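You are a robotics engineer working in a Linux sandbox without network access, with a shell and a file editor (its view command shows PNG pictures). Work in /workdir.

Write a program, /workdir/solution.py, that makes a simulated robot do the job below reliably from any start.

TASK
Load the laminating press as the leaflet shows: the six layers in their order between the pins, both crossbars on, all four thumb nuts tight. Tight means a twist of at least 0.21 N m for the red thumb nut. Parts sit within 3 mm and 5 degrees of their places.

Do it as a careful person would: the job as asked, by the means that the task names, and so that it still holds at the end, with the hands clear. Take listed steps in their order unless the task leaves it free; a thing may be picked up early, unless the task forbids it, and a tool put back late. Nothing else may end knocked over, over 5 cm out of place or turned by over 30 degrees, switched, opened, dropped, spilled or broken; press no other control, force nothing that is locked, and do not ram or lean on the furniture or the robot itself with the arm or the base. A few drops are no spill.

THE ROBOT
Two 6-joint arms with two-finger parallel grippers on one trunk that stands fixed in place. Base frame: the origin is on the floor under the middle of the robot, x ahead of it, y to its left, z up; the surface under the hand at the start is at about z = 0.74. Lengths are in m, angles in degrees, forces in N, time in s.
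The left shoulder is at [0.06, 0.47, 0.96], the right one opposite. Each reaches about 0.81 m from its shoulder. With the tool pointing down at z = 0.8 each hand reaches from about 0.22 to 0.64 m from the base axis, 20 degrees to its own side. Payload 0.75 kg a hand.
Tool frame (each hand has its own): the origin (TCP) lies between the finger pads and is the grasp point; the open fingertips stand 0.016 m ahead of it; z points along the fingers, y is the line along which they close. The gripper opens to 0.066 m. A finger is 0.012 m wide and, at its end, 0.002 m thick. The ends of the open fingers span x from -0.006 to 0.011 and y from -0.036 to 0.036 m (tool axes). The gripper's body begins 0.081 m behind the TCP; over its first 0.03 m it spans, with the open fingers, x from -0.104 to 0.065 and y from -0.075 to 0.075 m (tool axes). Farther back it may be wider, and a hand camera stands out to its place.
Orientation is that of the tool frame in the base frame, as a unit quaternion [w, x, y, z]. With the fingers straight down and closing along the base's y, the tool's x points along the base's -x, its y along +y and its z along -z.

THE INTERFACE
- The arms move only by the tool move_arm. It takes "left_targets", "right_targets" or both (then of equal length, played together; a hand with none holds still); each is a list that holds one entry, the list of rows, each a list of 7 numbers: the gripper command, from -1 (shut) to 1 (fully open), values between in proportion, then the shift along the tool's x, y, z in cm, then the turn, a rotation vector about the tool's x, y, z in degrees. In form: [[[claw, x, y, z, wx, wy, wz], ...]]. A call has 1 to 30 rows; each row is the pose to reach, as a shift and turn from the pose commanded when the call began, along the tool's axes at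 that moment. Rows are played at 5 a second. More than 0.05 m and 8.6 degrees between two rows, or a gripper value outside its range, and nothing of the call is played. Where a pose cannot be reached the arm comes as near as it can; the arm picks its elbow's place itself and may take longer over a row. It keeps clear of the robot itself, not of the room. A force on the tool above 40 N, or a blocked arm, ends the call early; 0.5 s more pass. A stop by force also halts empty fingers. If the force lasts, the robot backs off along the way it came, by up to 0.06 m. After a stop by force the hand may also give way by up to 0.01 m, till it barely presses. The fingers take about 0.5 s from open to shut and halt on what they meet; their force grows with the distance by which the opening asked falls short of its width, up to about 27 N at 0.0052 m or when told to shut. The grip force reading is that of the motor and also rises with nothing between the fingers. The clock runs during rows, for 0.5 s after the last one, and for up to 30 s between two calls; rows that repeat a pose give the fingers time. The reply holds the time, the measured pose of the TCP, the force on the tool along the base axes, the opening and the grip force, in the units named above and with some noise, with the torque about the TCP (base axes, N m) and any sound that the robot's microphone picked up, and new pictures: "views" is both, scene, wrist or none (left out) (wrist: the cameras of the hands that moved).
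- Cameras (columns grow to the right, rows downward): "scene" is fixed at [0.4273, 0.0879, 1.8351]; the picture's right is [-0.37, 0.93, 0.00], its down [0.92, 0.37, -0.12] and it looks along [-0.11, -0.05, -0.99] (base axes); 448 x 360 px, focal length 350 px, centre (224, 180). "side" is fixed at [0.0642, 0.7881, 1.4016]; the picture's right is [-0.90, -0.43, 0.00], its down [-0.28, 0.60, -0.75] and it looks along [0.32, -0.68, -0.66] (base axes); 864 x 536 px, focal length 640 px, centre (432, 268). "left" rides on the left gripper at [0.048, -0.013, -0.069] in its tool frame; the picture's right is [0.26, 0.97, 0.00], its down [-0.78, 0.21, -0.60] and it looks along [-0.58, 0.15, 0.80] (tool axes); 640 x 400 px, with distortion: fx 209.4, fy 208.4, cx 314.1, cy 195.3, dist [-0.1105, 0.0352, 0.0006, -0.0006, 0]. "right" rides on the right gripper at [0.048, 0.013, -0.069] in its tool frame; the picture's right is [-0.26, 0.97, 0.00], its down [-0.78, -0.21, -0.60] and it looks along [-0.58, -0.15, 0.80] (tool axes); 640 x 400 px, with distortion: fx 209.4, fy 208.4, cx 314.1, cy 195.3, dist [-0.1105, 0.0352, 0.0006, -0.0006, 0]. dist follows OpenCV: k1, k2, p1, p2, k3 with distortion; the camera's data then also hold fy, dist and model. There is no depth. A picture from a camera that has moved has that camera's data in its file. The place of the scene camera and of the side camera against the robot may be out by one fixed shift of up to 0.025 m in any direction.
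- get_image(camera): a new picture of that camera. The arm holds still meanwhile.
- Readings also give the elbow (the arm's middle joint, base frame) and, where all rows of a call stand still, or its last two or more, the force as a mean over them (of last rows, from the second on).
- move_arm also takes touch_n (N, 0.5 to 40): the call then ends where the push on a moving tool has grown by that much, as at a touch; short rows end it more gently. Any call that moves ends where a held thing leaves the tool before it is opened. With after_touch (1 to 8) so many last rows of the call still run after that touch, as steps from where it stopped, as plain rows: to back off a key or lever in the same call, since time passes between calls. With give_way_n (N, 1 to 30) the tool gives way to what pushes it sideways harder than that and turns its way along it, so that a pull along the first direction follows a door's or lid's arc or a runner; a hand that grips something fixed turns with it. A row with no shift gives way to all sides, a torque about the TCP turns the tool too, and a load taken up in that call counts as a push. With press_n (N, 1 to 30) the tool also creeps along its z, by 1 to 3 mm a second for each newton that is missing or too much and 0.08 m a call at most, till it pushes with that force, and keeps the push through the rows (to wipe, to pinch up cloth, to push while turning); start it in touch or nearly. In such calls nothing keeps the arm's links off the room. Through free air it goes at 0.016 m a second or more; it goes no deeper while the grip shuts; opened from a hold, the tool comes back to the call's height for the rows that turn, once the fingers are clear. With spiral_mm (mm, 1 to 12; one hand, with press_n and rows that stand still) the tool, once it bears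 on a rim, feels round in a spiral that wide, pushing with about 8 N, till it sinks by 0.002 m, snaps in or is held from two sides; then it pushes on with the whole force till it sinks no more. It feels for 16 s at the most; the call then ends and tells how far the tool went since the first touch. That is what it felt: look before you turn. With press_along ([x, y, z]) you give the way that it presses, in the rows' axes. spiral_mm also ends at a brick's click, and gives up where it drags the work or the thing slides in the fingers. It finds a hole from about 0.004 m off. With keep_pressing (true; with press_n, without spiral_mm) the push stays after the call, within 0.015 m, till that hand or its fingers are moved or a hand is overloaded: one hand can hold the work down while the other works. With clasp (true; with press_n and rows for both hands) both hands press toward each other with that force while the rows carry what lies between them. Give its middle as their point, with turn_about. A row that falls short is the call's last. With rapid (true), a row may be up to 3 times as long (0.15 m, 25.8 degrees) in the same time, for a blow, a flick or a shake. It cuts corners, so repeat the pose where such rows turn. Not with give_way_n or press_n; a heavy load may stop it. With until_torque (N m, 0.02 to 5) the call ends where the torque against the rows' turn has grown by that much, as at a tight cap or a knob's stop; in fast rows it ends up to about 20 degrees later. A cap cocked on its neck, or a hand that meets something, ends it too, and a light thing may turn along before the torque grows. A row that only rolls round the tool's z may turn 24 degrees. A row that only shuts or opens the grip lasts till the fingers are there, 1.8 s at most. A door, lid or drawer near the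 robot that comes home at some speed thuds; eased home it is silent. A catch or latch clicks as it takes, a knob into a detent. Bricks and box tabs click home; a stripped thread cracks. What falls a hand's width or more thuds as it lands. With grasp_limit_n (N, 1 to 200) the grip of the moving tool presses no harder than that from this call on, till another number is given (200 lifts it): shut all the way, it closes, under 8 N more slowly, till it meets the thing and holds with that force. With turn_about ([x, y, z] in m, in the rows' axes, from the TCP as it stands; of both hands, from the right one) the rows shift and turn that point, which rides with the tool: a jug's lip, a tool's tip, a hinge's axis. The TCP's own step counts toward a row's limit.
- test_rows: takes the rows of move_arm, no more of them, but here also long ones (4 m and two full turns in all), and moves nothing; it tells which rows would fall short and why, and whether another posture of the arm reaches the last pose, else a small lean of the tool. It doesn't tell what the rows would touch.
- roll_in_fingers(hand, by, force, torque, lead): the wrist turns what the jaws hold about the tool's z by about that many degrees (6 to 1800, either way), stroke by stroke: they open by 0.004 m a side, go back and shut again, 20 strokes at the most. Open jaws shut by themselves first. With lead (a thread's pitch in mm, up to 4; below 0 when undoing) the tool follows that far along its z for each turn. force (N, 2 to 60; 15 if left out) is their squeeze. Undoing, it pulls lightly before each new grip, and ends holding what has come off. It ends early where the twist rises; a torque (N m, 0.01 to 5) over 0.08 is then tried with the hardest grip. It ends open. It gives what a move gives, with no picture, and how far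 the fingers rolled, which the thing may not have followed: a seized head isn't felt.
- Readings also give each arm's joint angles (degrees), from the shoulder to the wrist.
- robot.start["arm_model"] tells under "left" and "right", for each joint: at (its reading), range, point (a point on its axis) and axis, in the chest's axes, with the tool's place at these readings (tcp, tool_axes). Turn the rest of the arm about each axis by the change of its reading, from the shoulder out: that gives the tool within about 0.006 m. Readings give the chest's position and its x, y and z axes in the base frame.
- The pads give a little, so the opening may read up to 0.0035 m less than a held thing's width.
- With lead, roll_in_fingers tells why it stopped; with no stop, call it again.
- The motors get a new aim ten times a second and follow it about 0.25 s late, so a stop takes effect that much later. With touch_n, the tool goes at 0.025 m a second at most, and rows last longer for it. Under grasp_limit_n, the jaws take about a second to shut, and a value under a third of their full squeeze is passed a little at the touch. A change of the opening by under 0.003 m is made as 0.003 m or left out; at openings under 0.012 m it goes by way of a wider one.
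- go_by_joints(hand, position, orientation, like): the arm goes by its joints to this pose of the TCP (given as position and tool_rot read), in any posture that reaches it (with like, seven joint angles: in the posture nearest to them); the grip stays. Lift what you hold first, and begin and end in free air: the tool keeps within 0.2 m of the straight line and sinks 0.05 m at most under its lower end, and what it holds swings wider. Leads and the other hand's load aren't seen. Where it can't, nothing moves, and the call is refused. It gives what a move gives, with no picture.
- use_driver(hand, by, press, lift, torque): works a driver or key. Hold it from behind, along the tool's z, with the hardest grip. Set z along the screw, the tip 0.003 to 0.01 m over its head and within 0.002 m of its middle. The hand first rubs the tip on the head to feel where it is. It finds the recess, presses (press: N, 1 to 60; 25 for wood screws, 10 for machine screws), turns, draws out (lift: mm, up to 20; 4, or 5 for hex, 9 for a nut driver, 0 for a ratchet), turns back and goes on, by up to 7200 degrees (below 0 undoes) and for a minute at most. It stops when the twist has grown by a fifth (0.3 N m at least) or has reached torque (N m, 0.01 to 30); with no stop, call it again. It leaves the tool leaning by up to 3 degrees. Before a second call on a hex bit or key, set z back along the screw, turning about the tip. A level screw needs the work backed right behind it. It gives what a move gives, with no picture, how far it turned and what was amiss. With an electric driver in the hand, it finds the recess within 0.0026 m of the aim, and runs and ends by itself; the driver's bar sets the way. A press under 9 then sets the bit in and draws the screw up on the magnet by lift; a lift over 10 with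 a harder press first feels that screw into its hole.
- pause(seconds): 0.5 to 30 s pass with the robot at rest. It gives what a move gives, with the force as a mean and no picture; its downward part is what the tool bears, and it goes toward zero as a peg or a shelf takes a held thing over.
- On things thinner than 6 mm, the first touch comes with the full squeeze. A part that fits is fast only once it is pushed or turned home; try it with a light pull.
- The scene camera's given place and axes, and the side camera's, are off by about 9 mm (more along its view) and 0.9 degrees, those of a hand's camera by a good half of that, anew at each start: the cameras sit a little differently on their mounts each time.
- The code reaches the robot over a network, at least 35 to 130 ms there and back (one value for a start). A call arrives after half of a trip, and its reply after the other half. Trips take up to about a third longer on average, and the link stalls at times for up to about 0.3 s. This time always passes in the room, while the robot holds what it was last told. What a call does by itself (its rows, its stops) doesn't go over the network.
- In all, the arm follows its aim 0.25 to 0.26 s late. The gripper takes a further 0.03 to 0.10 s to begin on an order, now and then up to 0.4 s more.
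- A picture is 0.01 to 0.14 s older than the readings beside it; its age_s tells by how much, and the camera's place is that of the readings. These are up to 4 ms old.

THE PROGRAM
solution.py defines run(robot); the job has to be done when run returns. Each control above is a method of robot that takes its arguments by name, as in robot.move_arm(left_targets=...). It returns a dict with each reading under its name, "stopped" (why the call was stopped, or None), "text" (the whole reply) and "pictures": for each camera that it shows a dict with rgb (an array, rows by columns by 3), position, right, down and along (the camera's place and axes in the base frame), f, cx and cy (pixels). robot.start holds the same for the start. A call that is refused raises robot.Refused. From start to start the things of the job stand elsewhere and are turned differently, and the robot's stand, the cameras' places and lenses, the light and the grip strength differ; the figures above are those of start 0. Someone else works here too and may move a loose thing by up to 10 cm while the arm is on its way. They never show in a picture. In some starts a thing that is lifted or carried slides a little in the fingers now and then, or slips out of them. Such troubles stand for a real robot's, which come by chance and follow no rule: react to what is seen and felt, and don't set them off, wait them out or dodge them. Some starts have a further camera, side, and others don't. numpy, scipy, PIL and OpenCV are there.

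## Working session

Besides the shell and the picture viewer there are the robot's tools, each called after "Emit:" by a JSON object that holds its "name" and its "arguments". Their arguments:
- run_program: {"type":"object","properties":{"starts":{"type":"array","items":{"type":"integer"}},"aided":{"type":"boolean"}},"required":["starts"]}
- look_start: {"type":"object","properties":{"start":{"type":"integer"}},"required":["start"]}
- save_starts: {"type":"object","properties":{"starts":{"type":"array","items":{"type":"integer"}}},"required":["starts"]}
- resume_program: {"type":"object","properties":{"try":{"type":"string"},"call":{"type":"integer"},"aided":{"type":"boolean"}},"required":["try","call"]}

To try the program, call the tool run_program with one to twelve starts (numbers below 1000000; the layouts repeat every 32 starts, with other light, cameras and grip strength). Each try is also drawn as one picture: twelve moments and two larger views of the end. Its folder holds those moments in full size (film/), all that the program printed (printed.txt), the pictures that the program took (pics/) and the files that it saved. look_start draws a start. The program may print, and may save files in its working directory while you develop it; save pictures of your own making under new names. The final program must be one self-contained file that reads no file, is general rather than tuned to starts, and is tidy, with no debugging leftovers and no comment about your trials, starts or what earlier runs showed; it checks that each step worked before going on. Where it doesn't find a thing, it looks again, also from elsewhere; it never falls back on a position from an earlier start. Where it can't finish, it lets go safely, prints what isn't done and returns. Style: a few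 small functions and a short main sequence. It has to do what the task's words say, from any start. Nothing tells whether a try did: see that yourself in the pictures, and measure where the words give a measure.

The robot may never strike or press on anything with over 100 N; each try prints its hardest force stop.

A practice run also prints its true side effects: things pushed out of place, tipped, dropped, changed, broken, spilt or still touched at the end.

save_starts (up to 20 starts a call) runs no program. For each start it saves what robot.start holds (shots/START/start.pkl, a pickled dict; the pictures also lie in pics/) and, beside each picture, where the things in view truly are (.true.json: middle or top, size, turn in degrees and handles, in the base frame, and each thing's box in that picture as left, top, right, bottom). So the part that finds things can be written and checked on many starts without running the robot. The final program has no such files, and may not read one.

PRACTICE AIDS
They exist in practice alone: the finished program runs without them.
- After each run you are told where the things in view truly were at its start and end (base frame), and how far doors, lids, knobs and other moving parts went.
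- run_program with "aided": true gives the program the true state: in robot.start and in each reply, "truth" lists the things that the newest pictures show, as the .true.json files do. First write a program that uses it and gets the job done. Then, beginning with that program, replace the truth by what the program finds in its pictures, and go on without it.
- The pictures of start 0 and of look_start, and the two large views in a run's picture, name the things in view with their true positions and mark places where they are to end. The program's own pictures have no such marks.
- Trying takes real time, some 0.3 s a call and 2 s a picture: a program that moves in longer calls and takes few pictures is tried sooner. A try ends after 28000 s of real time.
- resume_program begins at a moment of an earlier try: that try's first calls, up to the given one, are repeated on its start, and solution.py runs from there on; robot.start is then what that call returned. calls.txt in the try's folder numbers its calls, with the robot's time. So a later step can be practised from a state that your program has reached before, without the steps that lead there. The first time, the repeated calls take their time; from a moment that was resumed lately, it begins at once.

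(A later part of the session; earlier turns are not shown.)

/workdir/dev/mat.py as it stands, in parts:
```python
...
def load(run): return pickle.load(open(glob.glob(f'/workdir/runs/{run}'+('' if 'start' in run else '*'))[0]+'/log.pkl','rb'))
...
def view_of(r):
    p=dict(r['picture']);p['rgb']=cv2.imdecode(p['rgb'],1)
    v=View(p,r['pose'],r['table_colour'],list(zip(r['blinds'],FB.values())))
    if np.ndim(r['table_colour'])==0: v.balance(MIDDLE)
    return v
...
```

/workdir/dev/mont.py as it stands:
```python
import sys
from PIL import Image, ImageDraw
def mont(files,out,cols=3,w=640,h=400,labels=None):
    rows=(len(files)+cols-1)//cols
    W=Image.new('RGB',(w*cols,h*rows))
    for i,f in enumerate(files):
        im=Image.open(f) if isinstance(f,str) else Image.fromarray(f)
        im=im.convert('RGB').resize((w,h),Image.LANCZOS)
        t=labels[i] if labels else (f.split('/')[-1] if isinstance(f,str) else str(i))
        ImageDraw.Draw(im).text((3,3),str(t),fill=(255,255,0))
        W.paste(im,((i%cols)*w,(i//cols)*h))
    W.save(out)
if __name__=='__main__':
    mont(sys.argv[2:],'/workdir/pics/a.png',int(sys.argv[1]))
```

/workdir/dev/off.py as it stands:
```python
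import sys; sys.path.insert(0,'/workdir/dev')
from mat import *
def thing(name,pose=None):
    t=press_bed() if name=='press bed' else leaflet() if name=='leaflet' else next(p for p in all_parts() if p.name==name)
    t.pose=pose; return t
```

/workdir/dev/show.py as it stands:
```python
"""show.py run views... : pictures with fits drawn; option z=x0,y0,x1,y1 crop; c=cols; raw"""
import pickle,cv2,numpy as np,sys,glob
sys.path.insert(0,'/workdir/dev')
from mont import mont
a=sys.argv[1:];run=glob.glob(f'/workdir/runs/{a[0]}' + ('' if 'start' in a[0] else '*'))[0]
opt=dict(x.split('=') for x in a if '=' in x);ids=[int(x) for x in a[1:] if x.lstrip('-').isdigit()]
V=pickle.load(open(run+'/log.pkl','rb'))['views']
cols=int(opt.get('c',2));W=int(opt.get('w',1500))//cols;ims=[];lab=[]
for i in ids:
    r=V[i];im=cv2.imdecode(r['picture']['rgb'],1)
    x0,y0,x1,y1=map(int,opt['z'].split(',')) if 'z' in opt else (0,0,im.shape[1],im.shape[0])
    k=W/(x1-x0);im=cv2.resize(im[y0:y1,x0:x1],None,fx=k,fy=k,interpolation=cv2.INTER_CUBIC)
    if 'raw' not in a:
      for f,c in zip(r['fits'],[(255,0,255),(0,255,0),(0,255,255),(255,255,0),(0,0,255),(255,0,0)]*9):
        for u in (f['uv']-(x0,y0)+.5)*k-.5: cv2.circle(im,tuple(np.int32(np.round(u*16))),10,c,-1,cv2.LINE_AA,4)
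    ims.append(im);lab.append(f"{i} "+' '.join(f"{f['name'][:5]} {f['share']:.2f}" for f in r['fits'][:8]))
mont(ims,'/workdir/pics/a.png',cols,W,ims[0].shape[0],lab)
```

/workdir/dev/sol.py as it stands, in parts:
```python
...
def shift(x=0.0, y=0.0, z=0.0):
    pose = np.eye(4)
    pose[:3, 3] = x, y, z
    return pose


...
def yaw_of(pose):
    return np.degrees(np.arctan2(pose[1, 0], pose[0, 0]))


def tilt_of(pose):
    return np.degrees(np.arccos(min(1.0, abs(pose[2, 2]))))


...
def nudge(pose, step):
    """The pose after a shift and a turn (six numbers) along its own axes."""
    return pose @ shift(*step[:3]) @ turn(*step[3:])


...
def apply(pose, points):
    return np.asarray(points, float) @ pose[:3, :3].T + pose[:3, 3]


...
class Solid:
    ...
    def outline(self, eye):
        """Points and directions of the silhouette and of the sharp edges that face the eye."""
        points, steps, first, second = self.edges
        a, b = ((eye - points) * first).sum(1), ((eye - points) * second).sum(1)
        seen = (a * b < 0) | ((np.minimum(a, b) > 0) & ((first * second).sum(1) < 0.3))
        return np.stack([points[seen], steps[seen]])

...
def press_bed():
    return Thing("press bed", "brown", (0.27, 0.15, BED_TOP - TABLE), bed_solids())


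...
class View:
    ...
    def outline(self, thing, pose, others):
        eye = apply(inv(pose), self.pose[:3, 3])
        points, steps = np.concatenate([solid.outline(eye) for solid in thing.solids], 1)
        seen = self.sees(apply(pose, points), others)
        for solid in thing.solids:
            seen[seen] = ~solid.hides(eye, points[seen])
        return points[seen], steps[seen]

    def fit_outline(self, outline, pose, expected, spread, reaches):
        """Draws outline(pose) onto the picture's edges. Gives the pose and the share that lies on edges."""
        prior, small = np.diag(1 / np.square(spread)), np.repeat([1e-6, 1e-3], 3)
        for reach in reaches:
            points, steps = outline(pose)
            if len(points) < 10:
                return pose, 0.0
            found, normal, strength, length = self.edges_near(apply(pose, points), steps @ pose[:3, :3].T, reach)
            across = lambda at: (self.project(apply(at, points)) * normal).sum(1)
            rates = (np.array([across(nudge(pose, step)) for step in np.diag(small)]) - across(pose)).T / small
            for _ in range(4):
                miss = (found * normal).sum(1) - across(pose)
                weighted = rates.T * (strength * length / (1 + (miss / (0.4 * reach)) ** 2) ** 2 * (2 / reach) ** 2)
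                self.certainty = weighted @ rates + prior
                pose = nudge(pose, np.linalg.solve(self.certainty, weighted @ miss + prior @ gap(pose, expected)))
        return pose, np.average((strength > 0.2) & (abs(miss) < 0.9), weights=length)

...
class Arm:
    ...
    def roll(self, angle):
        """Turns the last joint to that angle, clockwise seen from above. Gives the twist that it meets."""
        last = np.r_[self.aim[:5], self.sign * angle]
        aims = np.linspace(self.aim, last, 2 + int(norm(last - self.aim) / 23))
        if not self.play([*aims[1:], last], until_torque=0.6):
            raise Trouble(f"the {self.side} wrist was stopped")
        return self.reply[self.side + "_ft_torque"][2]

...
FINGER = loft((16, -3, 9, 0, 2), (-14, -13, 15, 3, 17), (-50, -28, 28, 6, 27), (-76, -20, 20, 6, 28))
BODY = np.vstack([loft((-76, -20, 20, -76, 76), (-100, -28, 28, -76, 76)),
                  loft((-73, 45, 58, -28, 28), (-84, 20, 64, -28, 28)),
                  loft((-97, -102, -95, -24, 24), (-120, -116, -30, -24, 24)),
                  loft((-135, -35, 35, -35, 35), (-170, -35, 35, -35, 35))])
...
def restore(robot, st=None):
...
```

```bash
cd /workdir && cat > dev/t.py <<'E'
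import sys; sys.path.insert(0,'/workdir/dev')
from off import *
import sol
for run,calls in (('037_start315',(147,164,181,198,215,232,249,266)),('037_start111',(123,))):
    L=load(run)
    for c in calls:
        st=L['states'][max(k for k in L['states'] if k<c)]
        b=restore(None,st);arm=b.arms[0]
        name,kw,r=L['log'][c-1]
        q=r['left_tool_rot'];P=shift(*r['left_position']);P[:3,:3]=Rotation.from_quat(np.roll(q,-1)).as_matrix()
        f=FINGER+(0,r['left_opening']/2,0)
        out=[]
        for nm,pts in (('f+',f),('f-',f*(1,-1,1)),('body',BODY)):
            p=apply(P,pts);low=p[p[:,2]<0.84]
            if len(low): i=low[:,0].argmin();out.append((nm,low[i].round(3)))
            i=(np.maximum(p[:,0]-.174,p[:,2]-.825)).argmin();out.append((nm,'closest',p[i].round(3),pts[i].round(3)))
        print(run,c,np.array(r['left_position']),round(yaw_of(P)),round(tilt_of(P)),r['left_opening']);print('   ',*out)
E
python3 dev/t.py
```

```text
037_start315 147 [0.2508 0.0521 0.7708] 100 10 0.0659
    ('f+', array([0.281, 0.074, 0.836])) ('f+', 'closest', array([0.281, 0.066, 0.852]), array([ 0.02 ,  0.039, -0.076])) ('f-', array([0.183, 0.054, 0.835])) ('f-', 'closest', array([0.183, 0.058, 0.827]), array([ 0.025, -0.06 , -0.059])) ('body', array([0.171, 0.032, 0.84 ])) ('body', 'closest', array([0.175, 0.009, 0.836]), array([-0.02 , -0.076, -0.076]))
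037_start315 164 [0.2525 0.0432 0.77  ] 100 9 0.0659
    ('f+', array([0.282, 0.065, 0.835])) ('f+', 'closest', array([0.282, 0.058, 0.851]), array([ 0.02 ,  0.039, -0.076])) ('f-', array([0.185, 0.045, 0.834])) ('f-', 'closest', array([0.185, 0.045, 0.834]), array([ 0.023, -0.061, -0.067])) ('body', array([0.171, 0.031, 0.84 ])) ('body', 'closest', array([ 0.176, -0.   ,  0.835]), array([-0.02 , -0.076, -0.076]))
037_start315 181 [0.253  0.0444 0.7696] 100 10 0.0659
    ('f+', array([0.283, 0.066, 0.834])) ('f+', 'closest', array([0.283, 0.059, 0.851]), array([ 0.02 ,  0.039, -0.076])) ('f-', array([0.185, 0.046, 0.834])) ('f-', 'closest', array([0.185, 0.046, 0.834]), array([ 0.023, -0.061, -0.067])) ('body', array([0.171, 0.032, 0.839])) ('body', 'closest', array([0.177, 0.001, 0.835]), array([-0.02 , -0.076, -0.076]))
037_start315 198 [0.2526 0.0446 0.7706] 100 10 0.0659
    ('f+', array([0.283, 0.066, 0.836])) ('f+', 'closest', array([0.282, 0.059, 0.852]), array([ 0.02 ,  0.039, -0.076])) ('f-', array([0.185, 0.046, 0.835])) ('f-', 'closest', array([0.185, 0.046, 0.835]), array([ 0.023, -0.061, -0.067])) ('body', array([0.172, 0.024, 0.839])) ('body', 'closest', array([0.176, 0.001, 0.836]), array([-0.02 , -0.076, -0.076]))
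037_start315 215 [0.2526 0.0438 0.7696] 100 9 0.0659
    ('f+', array([0.283, 0.066, 0.834])) ('f+', 'closest', array([0.282, 0.058, 0.851]), array([ 0.02 ,  0.039, -0.076])) ('f-', array([0.185, 0.046, 0.834])) ('f-', 'closest', array([0.185, 0.046, 0.834]), array([ 0.023, -0.061, -0.067])) ('body', array([0.171, 0.031, 0.839])) ('body', 'closest', array([0.177, 0.   , 0.835]), array([-0.02 , -0.076, -0.076]))
037_start315 232 [0.2525 0.0444 0.7706] 100 10 0.0659
    ('f+', array([0.282, 0.067, 0.836])) ('f+', 'closest', array([0.282, 0.059, 0.852]), array([ 0.02 ,  0.039, -0.076])) ('f-', array([0.185, 0.046, 0.835])) ('f-', 'closest', array([0.185, 0.046, 0.835]), array([ 0.023, -0.061, -0.067])) ('body', array([0.172, 0.024, 0.839])) ('body', 'closest', array([0.176, 0.001, 0.836]), array([-0.02 , -0.076, -0.076]))
037_start315 249 [0.2525 0.0432 0.7696] 100 9 0.0659
    ('f+', array([0.283, 0.066, 0.834])) ('f+', 'closest', array([0.282, 0.058, 0.851]), array([ 0.02 ,  0.039, -0.076])) ('f-', array([0.185, 0.045, 0.834])) ('f-', 'closest', array([0.185, 0.045, 0.834]), array([ 0.023, -0.061, -0.067])) ('body', array([0.171, 0.031, 0.839])) ('body', 'closest', array([ 0.176, -0.   ,  0.835]), array([-0.02 , -0.076, -0.076]))
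037_start315 266 [0.2523 0.0436 0.766 ] 100 9 0.0659
    ('f+', array([0.282, 0.062, 0.839])) ('f+', 'closest', array([0.282, 0.058, 0.847]), array([ 0.02 ,  0.039, -0.076])) ('f-', array([0.184, 0.042, 0.838])) ('f-', 'closest', array([0.184, 0.046, 0.83 ]), array([ 0.023, -0.061, -0.067])) ('body', array([0.169, 0.04 , 0.837])) ('body', 'closest', array([0.176, 0.001, 0.831]), array([-0.02 , -0.076, -0.076]))
037_start111 123 [0.2382 0.0633 0.762 ] 86 15 0.058
    ('f+', array([0.266, 0.063, 0.743])) ('f+', 'closest', array([0.266, 0.063, 0.743]), array([-0.003,  0.029,  0.016])) ('f-', array([0.185, 0.026, 0.809])) ('f-', 'closest', array([0.185, 0.026, 0.809]), array([-0.028, -0.056, -0.05 ])) ('body', array([0.167, 0.029, 0.838])) ('body', 'closest', array([0.185, 0.028, 0.836]), array([-0.02 , -0.058, -0.076]))
```

```bash
cd /workdir && cat dev/e22.py; cat runs/035_start111/trace.txt | head -40 | cut -c1-200; sed -n '/^11[5-9] /,/^16[0-9] /p' runs/037_start111/trace.txt | cut -c1-220 | grep -v -E "scene bed|  bed " | head -30
```

```text
def run(robot):
    out, rng = [], np.random.default_rng(1)
    while len(out) < 400:
        arm = Arm(robot, rng.choice(["left", "right"]))
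        p = shift(rng.uniform(.19, .27), -arm.sign * rng.uniform(0, .6), rng.uniform(.752, .78)) @ turn(z=rng.uniform(0, 360)) @ turn(rng.uniform(-15, 15), rng.uniform(-40, 40)) @ DOWN
        if not arm.reaches(p): continue
        aims = list(np.linspace(arm.aim, arm.joints_for(raised(p)), 9)[1:]) + [arm.joints_for(p)]
        r = robot.robot.test_rows(**{arm.side + '_targets': [[[1, *(gap(arm.pose, arm.forward(a)) * np.repeat([100, 1], 3)).tolist()] for a in aims]]})
        out.append((arm.side, p, r['text']))
    pickle.dump(out, open('probe.pkl', 'wb'))
0 v-1: cpu 2.28
115 v31: DRAGGED right [-0.003 -0.0052 0.] <0.3623 0.0226 0.7705 y99.2 t0.0> <0.3569 0.0151 0.7705 y99.6 t0.0> 1.16
118 v32:   measure plywood core <0.2170 0.0810 0.7690 y90.0 t0.0> 0.323 <0.2192 0.0799 0.7539 y87.8 t0.2> 0.73 <0.2190 0.0798 0.7541 y87.9 t0.5> 1 [([0.234, 0.091, 0.747], -92.0, 0)]
118 v32: ASIDE plywood core left <0.3180 0.4800 0.7550 y150.0 t0.0> 5.6 <-0.0302 -0.0008 0.0029 y-1.1 t13.0>
122 v33:   near [-1.35 0.17 0.31 -0.001 0.0107 -0.0108] 1 [([0.234, 0.091, 0.747], -92.0, 0)]
123 v33:   TEXT move_arm left hand out of reach, approached as far as the arm can: row 17 (row 17: the arm would meet the robot's body; short by 0.004 m and 0.0 degrees)
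123 v33: TROUBLE the left arm was stopped on its way
133 v35: TROUBLE the plywood core is not where it was
137 v36: scene plywood core <0.2160 0.0820 0.7690 y87.0 t0.0> 0.805
145 v39: FALLEN plywood core <0.2160 0.0820 0.7690 y87.0 t0.0> 0.762 <0.2190 0.0792 0.7525 y88.0 t4.9> [0.0136 -0.0847 1.00] [([0.234, 0.091, 0.747], -92.0, 0)]
145 v39: ASIDE plywood core left <0.3180 0.4800 0.7550 y150.0 t0.0> 8.67 <-0.0457 -0.0013 0.0003 y-1.3 t13.4>
150 v40:   near [-0.17 0.34 1.87 2.66 0.82 -0.26] 0.993 [([0.234, 0.091, 0.747], -92.0, 0)]
161 v40:   at [-0.0749 0.48 -6.53 -0.25 -0.31 -1.21]
```

```bash
cd /workdir && sed -n '/^19[0-9] /,/^21[0-9] /p' runs/037_start111/trace.txt | cut -c1-200 | head -12; echo; sed -n '/^33[0-9] /,/^36[0-9] /p' runs/037_start111/trace.txt | cut -c1-200 | head -22; echo; sed -n '/^42[5-9] /,/^51[0-9] /p' runs/037_start213/trace.txt | cut -c1-160 | head -80
```

```text
190 v43:   measure black caul <0.3040 -0.3500 0.7720 y108.0 t0.0> 0.403 <0.3027 -0.3500 0.7714 y108.4 t0.6> 0.778 <0.3067 -0.3601 0.7687 y109.7 t6.8> 0.987 [([0.322, -0.347, 0.761], -70.0, 7)]
190 v43:   measure green backing strip <0.2450 -0.2720 0.7560 y96.0 t0.0> 0.683 <0.2454 -0.2736 0.7612 y98.6 t0.6> 0.899 <0.2456 -0.2760 0.7624 y99.0 t4.7> 0.961 [([0.261, -0.265, 0.763], -81.0, 6)]
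190 v43: PLAN green backing strip right 0.288 0.564 black caul
192 v44:   measure green backing strip <0.2444 -0.2686 0.7612 y99.0 t0.0> 0.701 <0.2455 -0.2757 0.7704 y99.9 t0.6> 0.757 <0.2453 -0.2766 0.7652 y99.5 t4.5> 0.797 [([0.261, -0.265, 0.763], -81.0, 6)]
192 v44:   measure black caul <0.3057 -0.3571 0.7687 y108.0 t0.0> 0.744 <0.3050 -0.3568 0.7672 y109.1 t1.3> 0.788 <0.3059 -0.3596 0.7689 y109.5 t5.9> 0.911 [([0.322, -0.347, 0.761], -70.0, 7)]
192 v44: ASIDE black caul right <0.3120 -0.5200 0.7580 y0.0 t0.0> 1.23 <-0.0138 0.0000 0.0060 y180.0 t0.0>
196 v45:   near [0.0569 0.28 2.47 -0.0001 -0.0012 -1.33] 0.514 [([0.322, -0.347, 0.761], -70.0, 7)]
196 v45: TROUBLE the black caul is not where it was
205 v46: scene bed <0.3005 0.0238 0.7726 y117.8 t0.0> 0.436 0.926
207 v47:   measure black caul <0.3060 -0.3518 0.7672 y108.0 t0.0> 0.482 <0.3031 -0.3500 0.7711 y108.4 t0.6> 0.775 <0.3069 -0.3600 0.7688 y109.7 t6.7> 0.992 [([0.322, -0.347, 0.761], -70.0, 7)]
207 v47:   measure green backing strip <0.2445 -0.2727 0.7704 y99.0 t0.0> 0.698 <0.2456 -0.2736 0.7617 y98.4 t0.7> 0.906 <0.2458 -0.2760 0.7626 y99.0 t4.7> 0.955 [([0.261, -0.265, 0.763], -81.0, 6)]
207 v47: PLAN green backing strip right 0.288 0.564 black caul

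330 v76:   watch [0.57 0.0261 -0.21 0.0458 0.0672 -0.0543] 0.995 0.0494
330 v76:   bed [0.52 -0.18 -0.20 0.19 0.14 0.11] 0.818
332 v76:   entered [0.0718 -1.08 -4.30 0.37 -0.0233 0.0342]
333 v76:   wiggled [-0.41 0.79 2.79 -0.19 0.0399 -0.25]
334 v77:   watch [-0.41 -0.0616 2.63 -4.33 1.23 -0.0615] 0.996 0.0489
334 v77:   depth 5.95
335 v77:   low [-0.62 -0.17 -7.68 -0.28 0.38 0.15]
340 v78:   bed [-0.47 -0.0778 -0.15 -0.0114 -0.0408 -0.15] 0.9
340 v78: SEATED cork pad [0.15 -0.10 -0.56 0.0461 0.0201 0.30] 0.757 0.942 [([0.317, 0.035, 0.796], -62.0, 0)]
342 v79:   measure black caul <0.3890 -0.4990 0.7580 y30.0 t0.0> 0.694 <0.3873 -0.4987 0.7565 y30.4 t0.0> 0.819 <0.3882 -0.4981 0.7557 y30.0 t5.3> 0.964 [([0.404, -0.487, 0.749], 30.0, 0)]
342 v79: PLAN black caul right 0.344 0.564 0 <0.0030 0.0000 0.0060 y180.0 t0.0> None
346 v80:   near [0.006 -1.64 0.37 -0. 0.0001 0.24] 0 [([0.491, -0.512, 0.749], 31.0, 0)]
346 v80: TROUBLE the black caul is not where it was
354 v81: scene bed <0.3005 0.0236 0.7723 y117.9 t0.0> 0.383 0.907
354 v81: scene black caul <0.4710 -0.5150 0.7720 y30.0 t0.0> 0.72
356 v82:   measure black caul <0.4760 -0.5180 0.7720 y30.0 t0.0> 0.637 <0.4743 -0.5235 0.7566 y30.9 t0.1> 0.922 <0.4764 -0.5222 0.7547 y29.8 t7.6> 0.952 [([0.491, -0.512, 0.749], 31.0, 0)]
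356 v82: PLAN black caul right 0.433 0.564 0 <0.0030 0.0000 0.0060 y180.0 t0.0> None
360 v83:   near [0.74 0.0829 -0.62 0.0009 0.0107 0.0932] 1 [([0.491, -0.512, 0.749], 31.0, 0)]

427 v99:   watch [-0.0221 0.30 0.0592 -0.0527 -0.0073 -0.] 0.875 0.0286
430 v100:   watch [-0.17 0.0705 -0.75 0.85 1.33 0.] 0.876 0.0286
430 v100:   bed [-0.12 0.10 -0.59 0.13 -0.22 0.0339] 0.887
432 v101:   watch [0.16 -0.068 -0.19 0.70 0.0297 0.] 0.902 0.0286
432 v101:   bed [-0.0176 0.36 -0.57 0.19 -0.41 0.0132] 0.903
433 v101:   entered [0.94 0.28 -8.02 -0.27 0.73 -0.0178]
434 v101:   wiggled [2.00 0.98 -7.57 -0.28 1.18 -0.0658]
435 v102:   watch [-0.27 0.0606 0.38 -0.28 -1.78 0.] 0.878 0.0286
435 v102:   depth -0.0643
437 v103:   watch [-0.0181 0.0034 0.0324 -0.0991 -0.17 -0.] 0.908 0.0286
437 v103:   bed [0.18 0.0362 -0.60 0.12 -0.29 0.0169] 0.89
439 v103:   entered [1.48 0.19 -8.12 -0.29 0.52 -0.0665]
440 v103:   wiggled [3.24 1.55 -7.71 -0.49 1.46 0.0777]
441 v104:   watch [-0.0058 0.0861 0.16 -0.99 -1.63 -0.] 0.892 0.0286
441 v104:   depth 0.0207
443 v105:   watch [-0.0556 0.0422 -0.0203 -0.53 -0.40 0.] 0.877 0.0286
443 v105:   bed [-0.0448 -0.0908 -0.75 0.14 -0.45 0.0404] 0.924
445 v105:   entered [1.79 0.51 -7.73 -0.37 0.69 -0.0256]
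446 v105:   wiggled [3.35 1.36 -7.72 -0.38 1.26 -0.10]
447 v106:   watch [-0.009 -0.0141 0.14 0.18 0.28 0.] 0.877 0.0286
447 v106:   depth -0.239
449 v107:   watch [-0.0745 0.052 0.0913 -0.62 -0.46 -0.] 0.877 0.0286
449 v107:   bed [0.0419 -0.32 -0.50 0.0918 -0.35 -0.0234] 0.91
454 v107:   entered [1.34 -0.52 -7.41 -0.39 0.86 0.0764]
455 v107:   wiggled [2.85 0.0818 -7.51 -0.64 1.10 0.0636]
456 v108:   watch [0.0183 -0.0455 0.0154 -0.28 -1.07 0.] 0.906 0.0286
456 v108:   depth 0.233
458 v109:   watch [-0.033 0.0177 -0.0129 -0.30 -0.32 -0.] 0.906 0.0286
458 v109:   bed [-0.0783 0.32 -0.65 0.17 -0.32 0.0461] 0.9
460 v109:   entered [1.01 -0.78 -7.73 -0.11 0.46 -0.0396]
461 v109:   wiggled [3.72 0.96 -7.49 -0.29 1.29 0.008]
462 v110:   watch [0.0189 0.0296 0.0012 -0.14 -0.31 0.] 0.969 0.0286
462 v110:   depth 0.0954
464 v111:   watch [-0.0212 -0.0081 -0.0261 -0.0585 -0.37 -0.] 0.938 0.0286
464 v111:   bed [-0.0159 -0.14 -0.48 0.058 -0.36 -0.0811] 0.907
467 v111:   entered [2.69 -0.45 -7.14 -0.35 0.69 0.18]
468 v111:   wiggled [3.22 1.17 -7.19 -0.32 1.17 0.27]
469 v112:   watch [-0.0701 0.032 0.16 -0.0249 -0.29 0.] 0.953 0.0286
469 v112:   depth 0.264
469 v112: TROUBLE the thumb nut does not go in
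480 v113: scene bed <0.2971 -0.0533 0.7733 y92.9 t0.0> 0.36 0.792
483 v114:   measure thumb nut <0.2990 0.2970 0.7581 y0.0 t0.0> 0.927 <0.2996 0.2959 0.7555 y0.0 t0.1> 0.93 <0.2996 0.2960 0.7549 y0.0 t6.0> 0.985 [([0.323, 0.32
483 v114: PLAN thumb nut left 0.306 0.491 0 <0.0026 -0.0015 0.0060 y150.0 t0.0> None
487 v115:   near [1.33 1.24 2.01 0.0001 -0.0006 -0.] 0.931 [([0.323, 0.325, 0.749], 172.0, 0)]
488 v115:   at [-0.55 -0.0123 -0.26 0.0593 -0.22 -0.0344]
492 v116:   watch [0.18 0.19 0.39 0.23 0.28 0.] 0.969 0.0286
495 v117:   watch [-0.19 0.0526 0.35 0.33 0.19 0.] 0.908 0.0286
495 v117:   bed [-0.90 -0.45 -0.40 -0.0194 -0.0126 0.0022] 0.939
497 v118:   watch [-0.0296 0.004 0.0642 0.0825 -0.0946 -0.] 0.923 0.0286
497 v118:   bed [0.36 -0.37 -0.18 -0.0135 -0.026 0.0116] 0.926
498 v118:   entered [1.72 -1.68 -7.46 0.16 0.82 -0.0676]
499 v118:   wiggled [2.80 -1.58 -7.69 0.71 1.17 -0.0727]
500 v119:   watch [-0.005 0.0097 -0.0485 -0.062 -0.30 -0.] 0.939 0.0286
500 v119:   depth 0.0919
502 v120:   watch [-0.0153 -0.0387 0.0098 -0.12 0.16 0.] 0.939 0.0286
502 v120:   bed [-0.0481 0.80 -0.61 0.0644 -0.0415 -0.048] 0.92
503 v120:   entered [-0.15 -0.63 0.71 0.24 0.31 0.0218]
504 v120:   wiggled [-1.14 -0.28 3.14 -0.0706 -0.17 -0.12]
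505 v121:   watch [0.0553 0.0136 -0.0538 -0.0926 -0.0792 -0.] 0.969 0.0286
505 v121:   depth 11.1
506 v121:   low [-0.24 0.17 -1.91 0.0465 0.0223 0.26]
511 v122:   bed [-0.62 -1.18 -0.74 -0.0193 -0.13 -0.0033] 0.936
```

```bash
cd /workdir && cat > dev/ent.py <<'E'
import glob,re,sys,collections
import numpy as np
stat=collections.defaultdict(list)
for f in sorted(sum((glob.glob(f'/workdir/runs/{p}*/trace.txt') for p in sys.argv[1:]),[])):
    n=0;row=[]
    for l in open(f):
        if ' PLAN ' in l: name=l.split()[3];side='L' if ' left ' in l else 'R'
        if '  depth' in l: n+=1
        if 'SEATED' in l: stat[name].append(n);row.append(f"{side}{n}");n=0
    print(f.split('/')[3].ljust(14),' '.join(row))
for k,v in stat.items(): print(k,len(v),np.mean(v).round(2),np.bincount(v))
E
python3 dev/ent.py 026 036 037
```

```text
026_start27    R2 R1 L1 L1 L1 R1 R1 L1 R1 L1 R1 L6
026_start28    R1 R1 L1 L1 L1 R1 R1 L1 R1 L2 R1 L1
026_start29    L1 R1 L3 L1 R1 R1 L1 R1 L1 L1 R1 R3
026_start30    R1 R1 L3 L1 L1 R1 R1 R1 R1 R1 L1 L1
026_start31    R1 R1 L1 L1 L1 R1 R1 R1 R2 R2 L1 L1
026_start64    L1 R1 L1 L1 R1 R1 L1 R1 R1 L1 R1 L1
026_start67    L1 R1 L1 L1 R1 R1 R1 L2 R3 R1 L1 L1
026_start68    R2 R1 L1 L1 L1 R1 R1 R1 L2 R1 L1 R1
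026_start70    R1 R2 L1 L2 L1 R1 R3 L1 L1 L1 R3 R1
026_start73    L1 R1 L1 L1 R1 R1 L2 L1 L1 L1 R1 L1
026_start77    R1 R1 L1 L1 L1 R1 R1 R1 R1 R4 L1 L1
026_start86    L1 R2 L1 L1 R1 R1 L1 L1 L1 L1 R1 R1
036_start111   L1
036_start114   L1 R1 L1 L1 R1
036_start202   L1 R1 L1 L1 R1 R1 L1 R2 L2 L1 R1 R1
036_start213   R1
036_start225   L1
036_start231   L1 R2 L1 L1 R1 R1 R2 L1 L3 L1 R4 R1
036_start238   L1 R1 L1 L1
036_start240   R1 R1 L1 L1 L1 R1 R1 L1 R1 R1 L5 L2
036_start247   L1 R1 L1 L1 R1 R1 R1 L1 L1 L1 R2 R1
036_start264   L1 R1 L1 L1 R1 R1 L1 R1 R2 R1 L1 L1
036_start268   R1 R1 L2 L1 L1 R1 R1 L1 L1 R4 R1 L3
036_start86    
037_start111   L1 R1 L1 L1 R1 R1 L1 R1 L3 L1 R1 R1
037_start114   L1 R1 L2 L1 R1 R1 L1 L1 L2 L1 R1 R1
037_start213   R1 R1 L1 L1 L1 R1 R1 L1 R1 L8 R1 L2
037_start225   L1 R1 L1 L1 R1 R1 L1 L1 R1 L1 L1 R1
037_start238   L1 R1 L1 L1 R1 R1 L1 R1 L3 R1 R1 L2
037_start300   R1 R2 L1 L1 L3 R1 R2 L1 L1 R3 R1 L7
037_start307   L1 R1 L1 L1 R1 R1 L1 R1 L2 L2 R1 R3
037_start315   R1 R2 L1 L1 L1 R1 R1 L1 R1 L1 R3 L4
037_start318   R1 R1 L1 L1 L1 R1 R1 L1 R1 R1 L2 L1
037_start324   R1 R2 L1 L1 L1 R1 R1 R1 R1 L2 L1 R1
037_start340   L1 R1 L2 L1 R1 R1 L1 R1 R1 L1 R1 L1
037_start86    L1 R1 L1 L1 R1 R1 L1 L1 L1 L3 R1 R1
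cork 66 1.06 [ 0 63  2  1]
green 32 1.19 [ 0 26  6]
plywood 32 1.22 [ 0 27  3  2]
white 32 1.03 [ 0 31  1]
black 30 1.0 [ 0 30]
crossbar 60 1.12 [ 0 54  5  1]
thumb 120 1.59 [ 0 86 15 11  4  1  1  1  1]
```

```bash
cd /workdir && head -32 runs/037_start225/trace.txt | cut -c1-200; grep -h -c "calib" runs/037_*/trace.txt | tr '\n' ' '; grep -h "calib" runs/03[67]_*/trace.txt | awk '$5<0.6' | wc -l
```

```text
7 v0: scene bed <0.4639 0.0349 0.7898 y2.6 t0.0> 0.669 0.911
7 v0: scene cork pad <0.5490 -0.1850 0.7590 y90.0 t0.0> 0.744
7 v0: scene green backing strip <0.3870 -0.1850 0.7560 y90.0 t0.0> 0.883
7 v0: scene plywood core <0.4920 0.3400 0.7690 y81.0 t0.0> 0.806
7 v0: scene white laminate strip <0.3870 0.2830 0.7560 y75.0 t0.0> 0.934
7 v0: scene cork pad <0.5430 0.2440 0.7590 y75.0 t0.0> 0.716
7 v0: scene black caul <0.4350 -0.1820 0.7720 y90.0 t0.0> 0.768
7 v0: scene crossbar <0.7010 0.1440 0.7580 y93.0 t0.0> 0.814
7 v0: scene crossbar <0.6350 0.1290 0.7580 y87.0 t0.0> 0.809
7 v0: scene thumb nut <0.6360 -0.0980 0.7580 y0.0 t0.0> 0.791
7 v0: scene thumb nut <0.6300 0.3220 0.7580 y0.0 t0.0> 0.788
7 v0: scene thumb nut <0.6990 0.3430 0.7580 y0.0 t0.0> 0.756
7 v0: scene thumb nut <0.5520 -0.3230 0.7580 y0.0 t0.0> 0.678
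10 v1: calib left 0.86 [-0.0211 0.0242 -0.0019 -1.15 2.02 4.67]
12 v2: calib left 0.88 [-0.001 0.0004 -0.0001 0.14 0.0573 0.0954]
14 v3: calib left 0.89 [-0.0003 -0.0013 0.0007 -0.23 0.0958 -0.13]
16 v4: calib left 0.79 [-0.0001 0.0003 -0.0004 0.084 0.0737 0.0008]
18 v5: calib left 0.86 [0.0005 -0. -0.0002 0.0796 0.0284 0.14]
20 v6: calib left 0.85 [0.0002 0. -0.0001 0.25 0.083 -0.0951]
20 v6: bias [0.42 0.20 -0.71 -1.79 -0.0024 -3.71] [0.0177 -0.0237 -0.002] [0.0001 0.0001 -0. 0.0986 0.0012 0.0149] [np.float64(1.0), np.float64(0.98), np.float64(0.91)]
30 v10: scene bed <0.4639 0.0349 0.7708 y2.6 t0.0> 0.734 0.91
33 v11: calib right 0.47 [-0.0218 0.0326 0.009 3.07 -1.29 4.22]
35 v12: calib right 0.26 [0.0689 0.0391 0.0122 -3.03 -2.33 -4.23]
37 v13: calib right 0.45 [-0.0221 0.0428 -0.0007 4.23 -1.10 2.82]
39 v14: calib right 0.26 [0.0132 0.0376 -0.0079 4.16 -3.46 1.57]
41 v15: calib right 0.75 [-0.0219 0.0402 0.009 -2.35 2.06 1.51]
43 v16: calib right 0.88 [-0.0022 -0.0029 -0.0021 3.92 -2.89 0.25]
43 v16: bias [-2.81 0.11 -0.36 1.22 0.71 -1.24] [0.0083 -0.0202 -0.0084] [-0.0001 -0.0001 0.0001 -0.11 0.0926 0.06] [np.float64(0.99), np.float64(0.93), np.float64(0.9)]
43 v16: TROUBLE the right hand's camera does not make out the press bed
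47 v17: scene bed <0.4639 0.0349 0.7706 y2.6 t0.0> 0.734 0.908
50 v18: calib right 0.84 [0.0002 0.0046 0.0003 2.22 -0.93 -0.0761]
52 v19: calib right 0.9 [0.0003 -0.0008 0.0004 -0.20 -0.22 -0.14]
12 12 12 18 12 12 12 12 12 12 12 12 8
```

```bash
cd /workdir && cat > dev/t.py <<'E'
import sys; sys.path.insert(0,'/workdir/dev')
from off import *
import sol,time
L=load('037_start225')
bed=press_bed()
for i in (11,12,13,14,15):
    r=L['views'][i];v=view_of(r);guess=r['fits'][0]['expected']
    out=[]
    for n,s in ((4,(0.003,1.5)),(12,(0.003,1.5)),(12,(0.005,2.5)),(24,(0.005,2.5))):
        t=time.time()
        steps=np.random.default_rng(0).normal(size=(n,6))*np.repeat(s,3)
        sh=[v.fit_outline(lambda at:v.outline(bed,at,()),nudge(guess,st),guess,np.repeat([0.02,4],3),(12,8,6,4,3,3,2,2))[1] for st in steps]
        out.append((n,round(max(sh),2),sum(np.array(sh)>.7),round(time.time()-t,1)))
    print(i,guess[:3,3],round(yaw_of(guess)),out)
E
python3 dev/t.py; python3 dev/show.py 037_start225 11 12 13 14 c=2
```

```text
11 [0.4629 0.0669 0.7705] 6 [(4, np.float64(0.5), np.int64(0), 0.7), (12, np.float64(0.5), np.int64(0), 2.1), (12, np.float64(0.78), np.int64(1), 2.0), (24, np.float64(0.84), np.int64(2), 4.0)]
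12 [0.5349 0.0909 0.7705] 0 [(4, np.float64(0.26), np.int64(0), 0.4), (12, np.float64(0.26), np.int64(0), 1.3), (12, np.float64(0.31), np.int64(0), 1.2), (24, np.float64(0.31), np.int64(0), 2.4)]
13 [0.4389 0.0759 0.7705] 9 [(4, np.float64(0.44), np.int64(0), 0.6), (12, np.float64(0.46), np.int64(0), 1.9), (12, np.float64(0.45), np.int64(0), 1.9), (24, np.float64(0.87), np.int64(1), 3.8)]
14 [0.4659 0.0639 0.7705] 6 [(4, np.float64(0.26), np.int64(0), 0.8), (12, np.float64(0.26), np.int64(0), 2.3), (12, np.float64(0.34), np.int64(0), 2.3), (24, np.float64(0.34), np.int64(0), 4.5)]
15 [0.4419 0.0729 0.7705] 3 [(4, np.float64(0.76), np.int64(3), 0.4), (12, np.float64(0.76), np.int64(10), 1.1), (12, np.float64(0.87), np.int64(7), 1.1), (24, np.float64(0.87), np.int64(16), 2.2)]
```

View /workdir/pics/a.png

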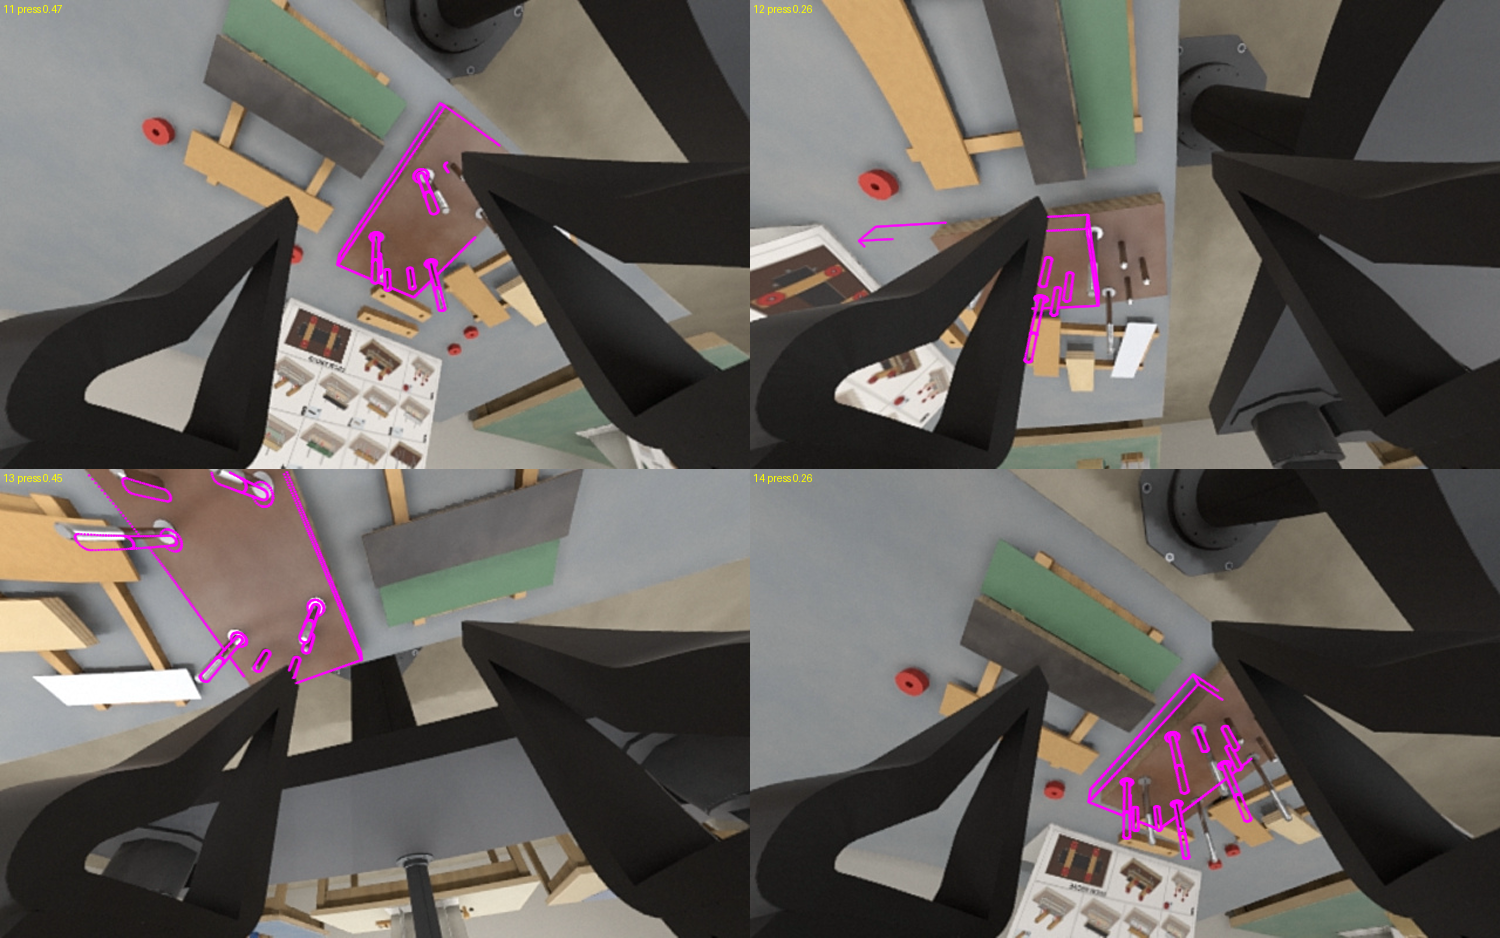

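```bash
cd /workdir && cat dev/ed.py && cat > dev/t.py <<'E'
import sys; sys.path.insert(0,'/workdir/dev')
from off import *
import sol,time
L=load('037_start225')
bed=press_bed()
for i in (11,12,13,14,15):
    r=L['views'][i];v=view_of(r);guess=r['fits'][0]['expected']
    out=[]
    for n,s in ((30,(0.008,1.5)),(30,(0.012,2)),(30,(0.008,3))):
        t=time.time()
        steps=np.random.default_rng(0).normal(size=(n,6))*np.repeat(s,3)
        sh=[v.fit_outline(lambda at:v.outline(bed,at,()),nudge(guess,st),guess,np.repeat([0.02,4],3),(12,8,6,4,3,3,2,2))[1] for st in steps]
        out.append((n,float(round(max(sh),2)),int(sum(np.array(sh)>.7))))
    print(i,guess[:3,3],round(yaw_of(guess)),out)
E
python3 dev/t.py
```

```text
import glob
def rep(a,b,count=1):
    hits=[p for p in sorted(glob.glob('/workdir/src/*.py')) if a in open(p).read()]
    assert len(hits)==1,(hits,a[:80])
    s=open(hits[0]).read(); assert count==0 or s.count(a)==count,(s.count(a),a[:80])
    open(hits[0],'w').write(s.replace(a,b))
def fn(name,new):
    """replace a top-level function or a method (name starts with 4 spaces)"""
    import re
    ind=name[:len(name)-len(name.lstrip())];name=name.strip()
    pat=re.compile(r'^'+ind+r'def '+name+r'\(.*?\n(?=\n*(?:'+(r' {0,4}' if ind else '')+r'\S|\Z))',re.S|re.M)
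    hits=[p for p in sorted(glob.glob('/workdir/src/p*.py')) if pat.search(open(p).read())]
    assert len(hits)==1,(hits,name)
    s=open(hits[0]).read();m=pat.search(s)
    rest=s[m.end():]
    open(hits[0],'w').write(s[:m.start()]+(new.strip('\n')+'\n'+rest if new else rest.lstrip('\n')))
11 [0.4629 0.0669 0.7705] 6 [(30, 0.84, 6), (30, 0.84, 6), (30, 0.84, 4)]
12 [0.5349 0.0909 0.7705] 0 [(30, 0.3, 0), (30, 0.4, 0), (30, 0.3, 0)]
13 [0.4389 0.0759 0.7705] 9 [(30, 0.87, 3), (30, 0.87, 4), (30, 0.87, 1)]
14 [0.4659 0.0639 0.7705] 6 [(30, 0.82, 1), (30, 0.83, 1), (30, 0.83, 1)]
15 [0.4419 0.0729 0.7705] 3 [(30, 0.87, 11), (30, 0.87, 7), (30, 0.87, 9)]
```

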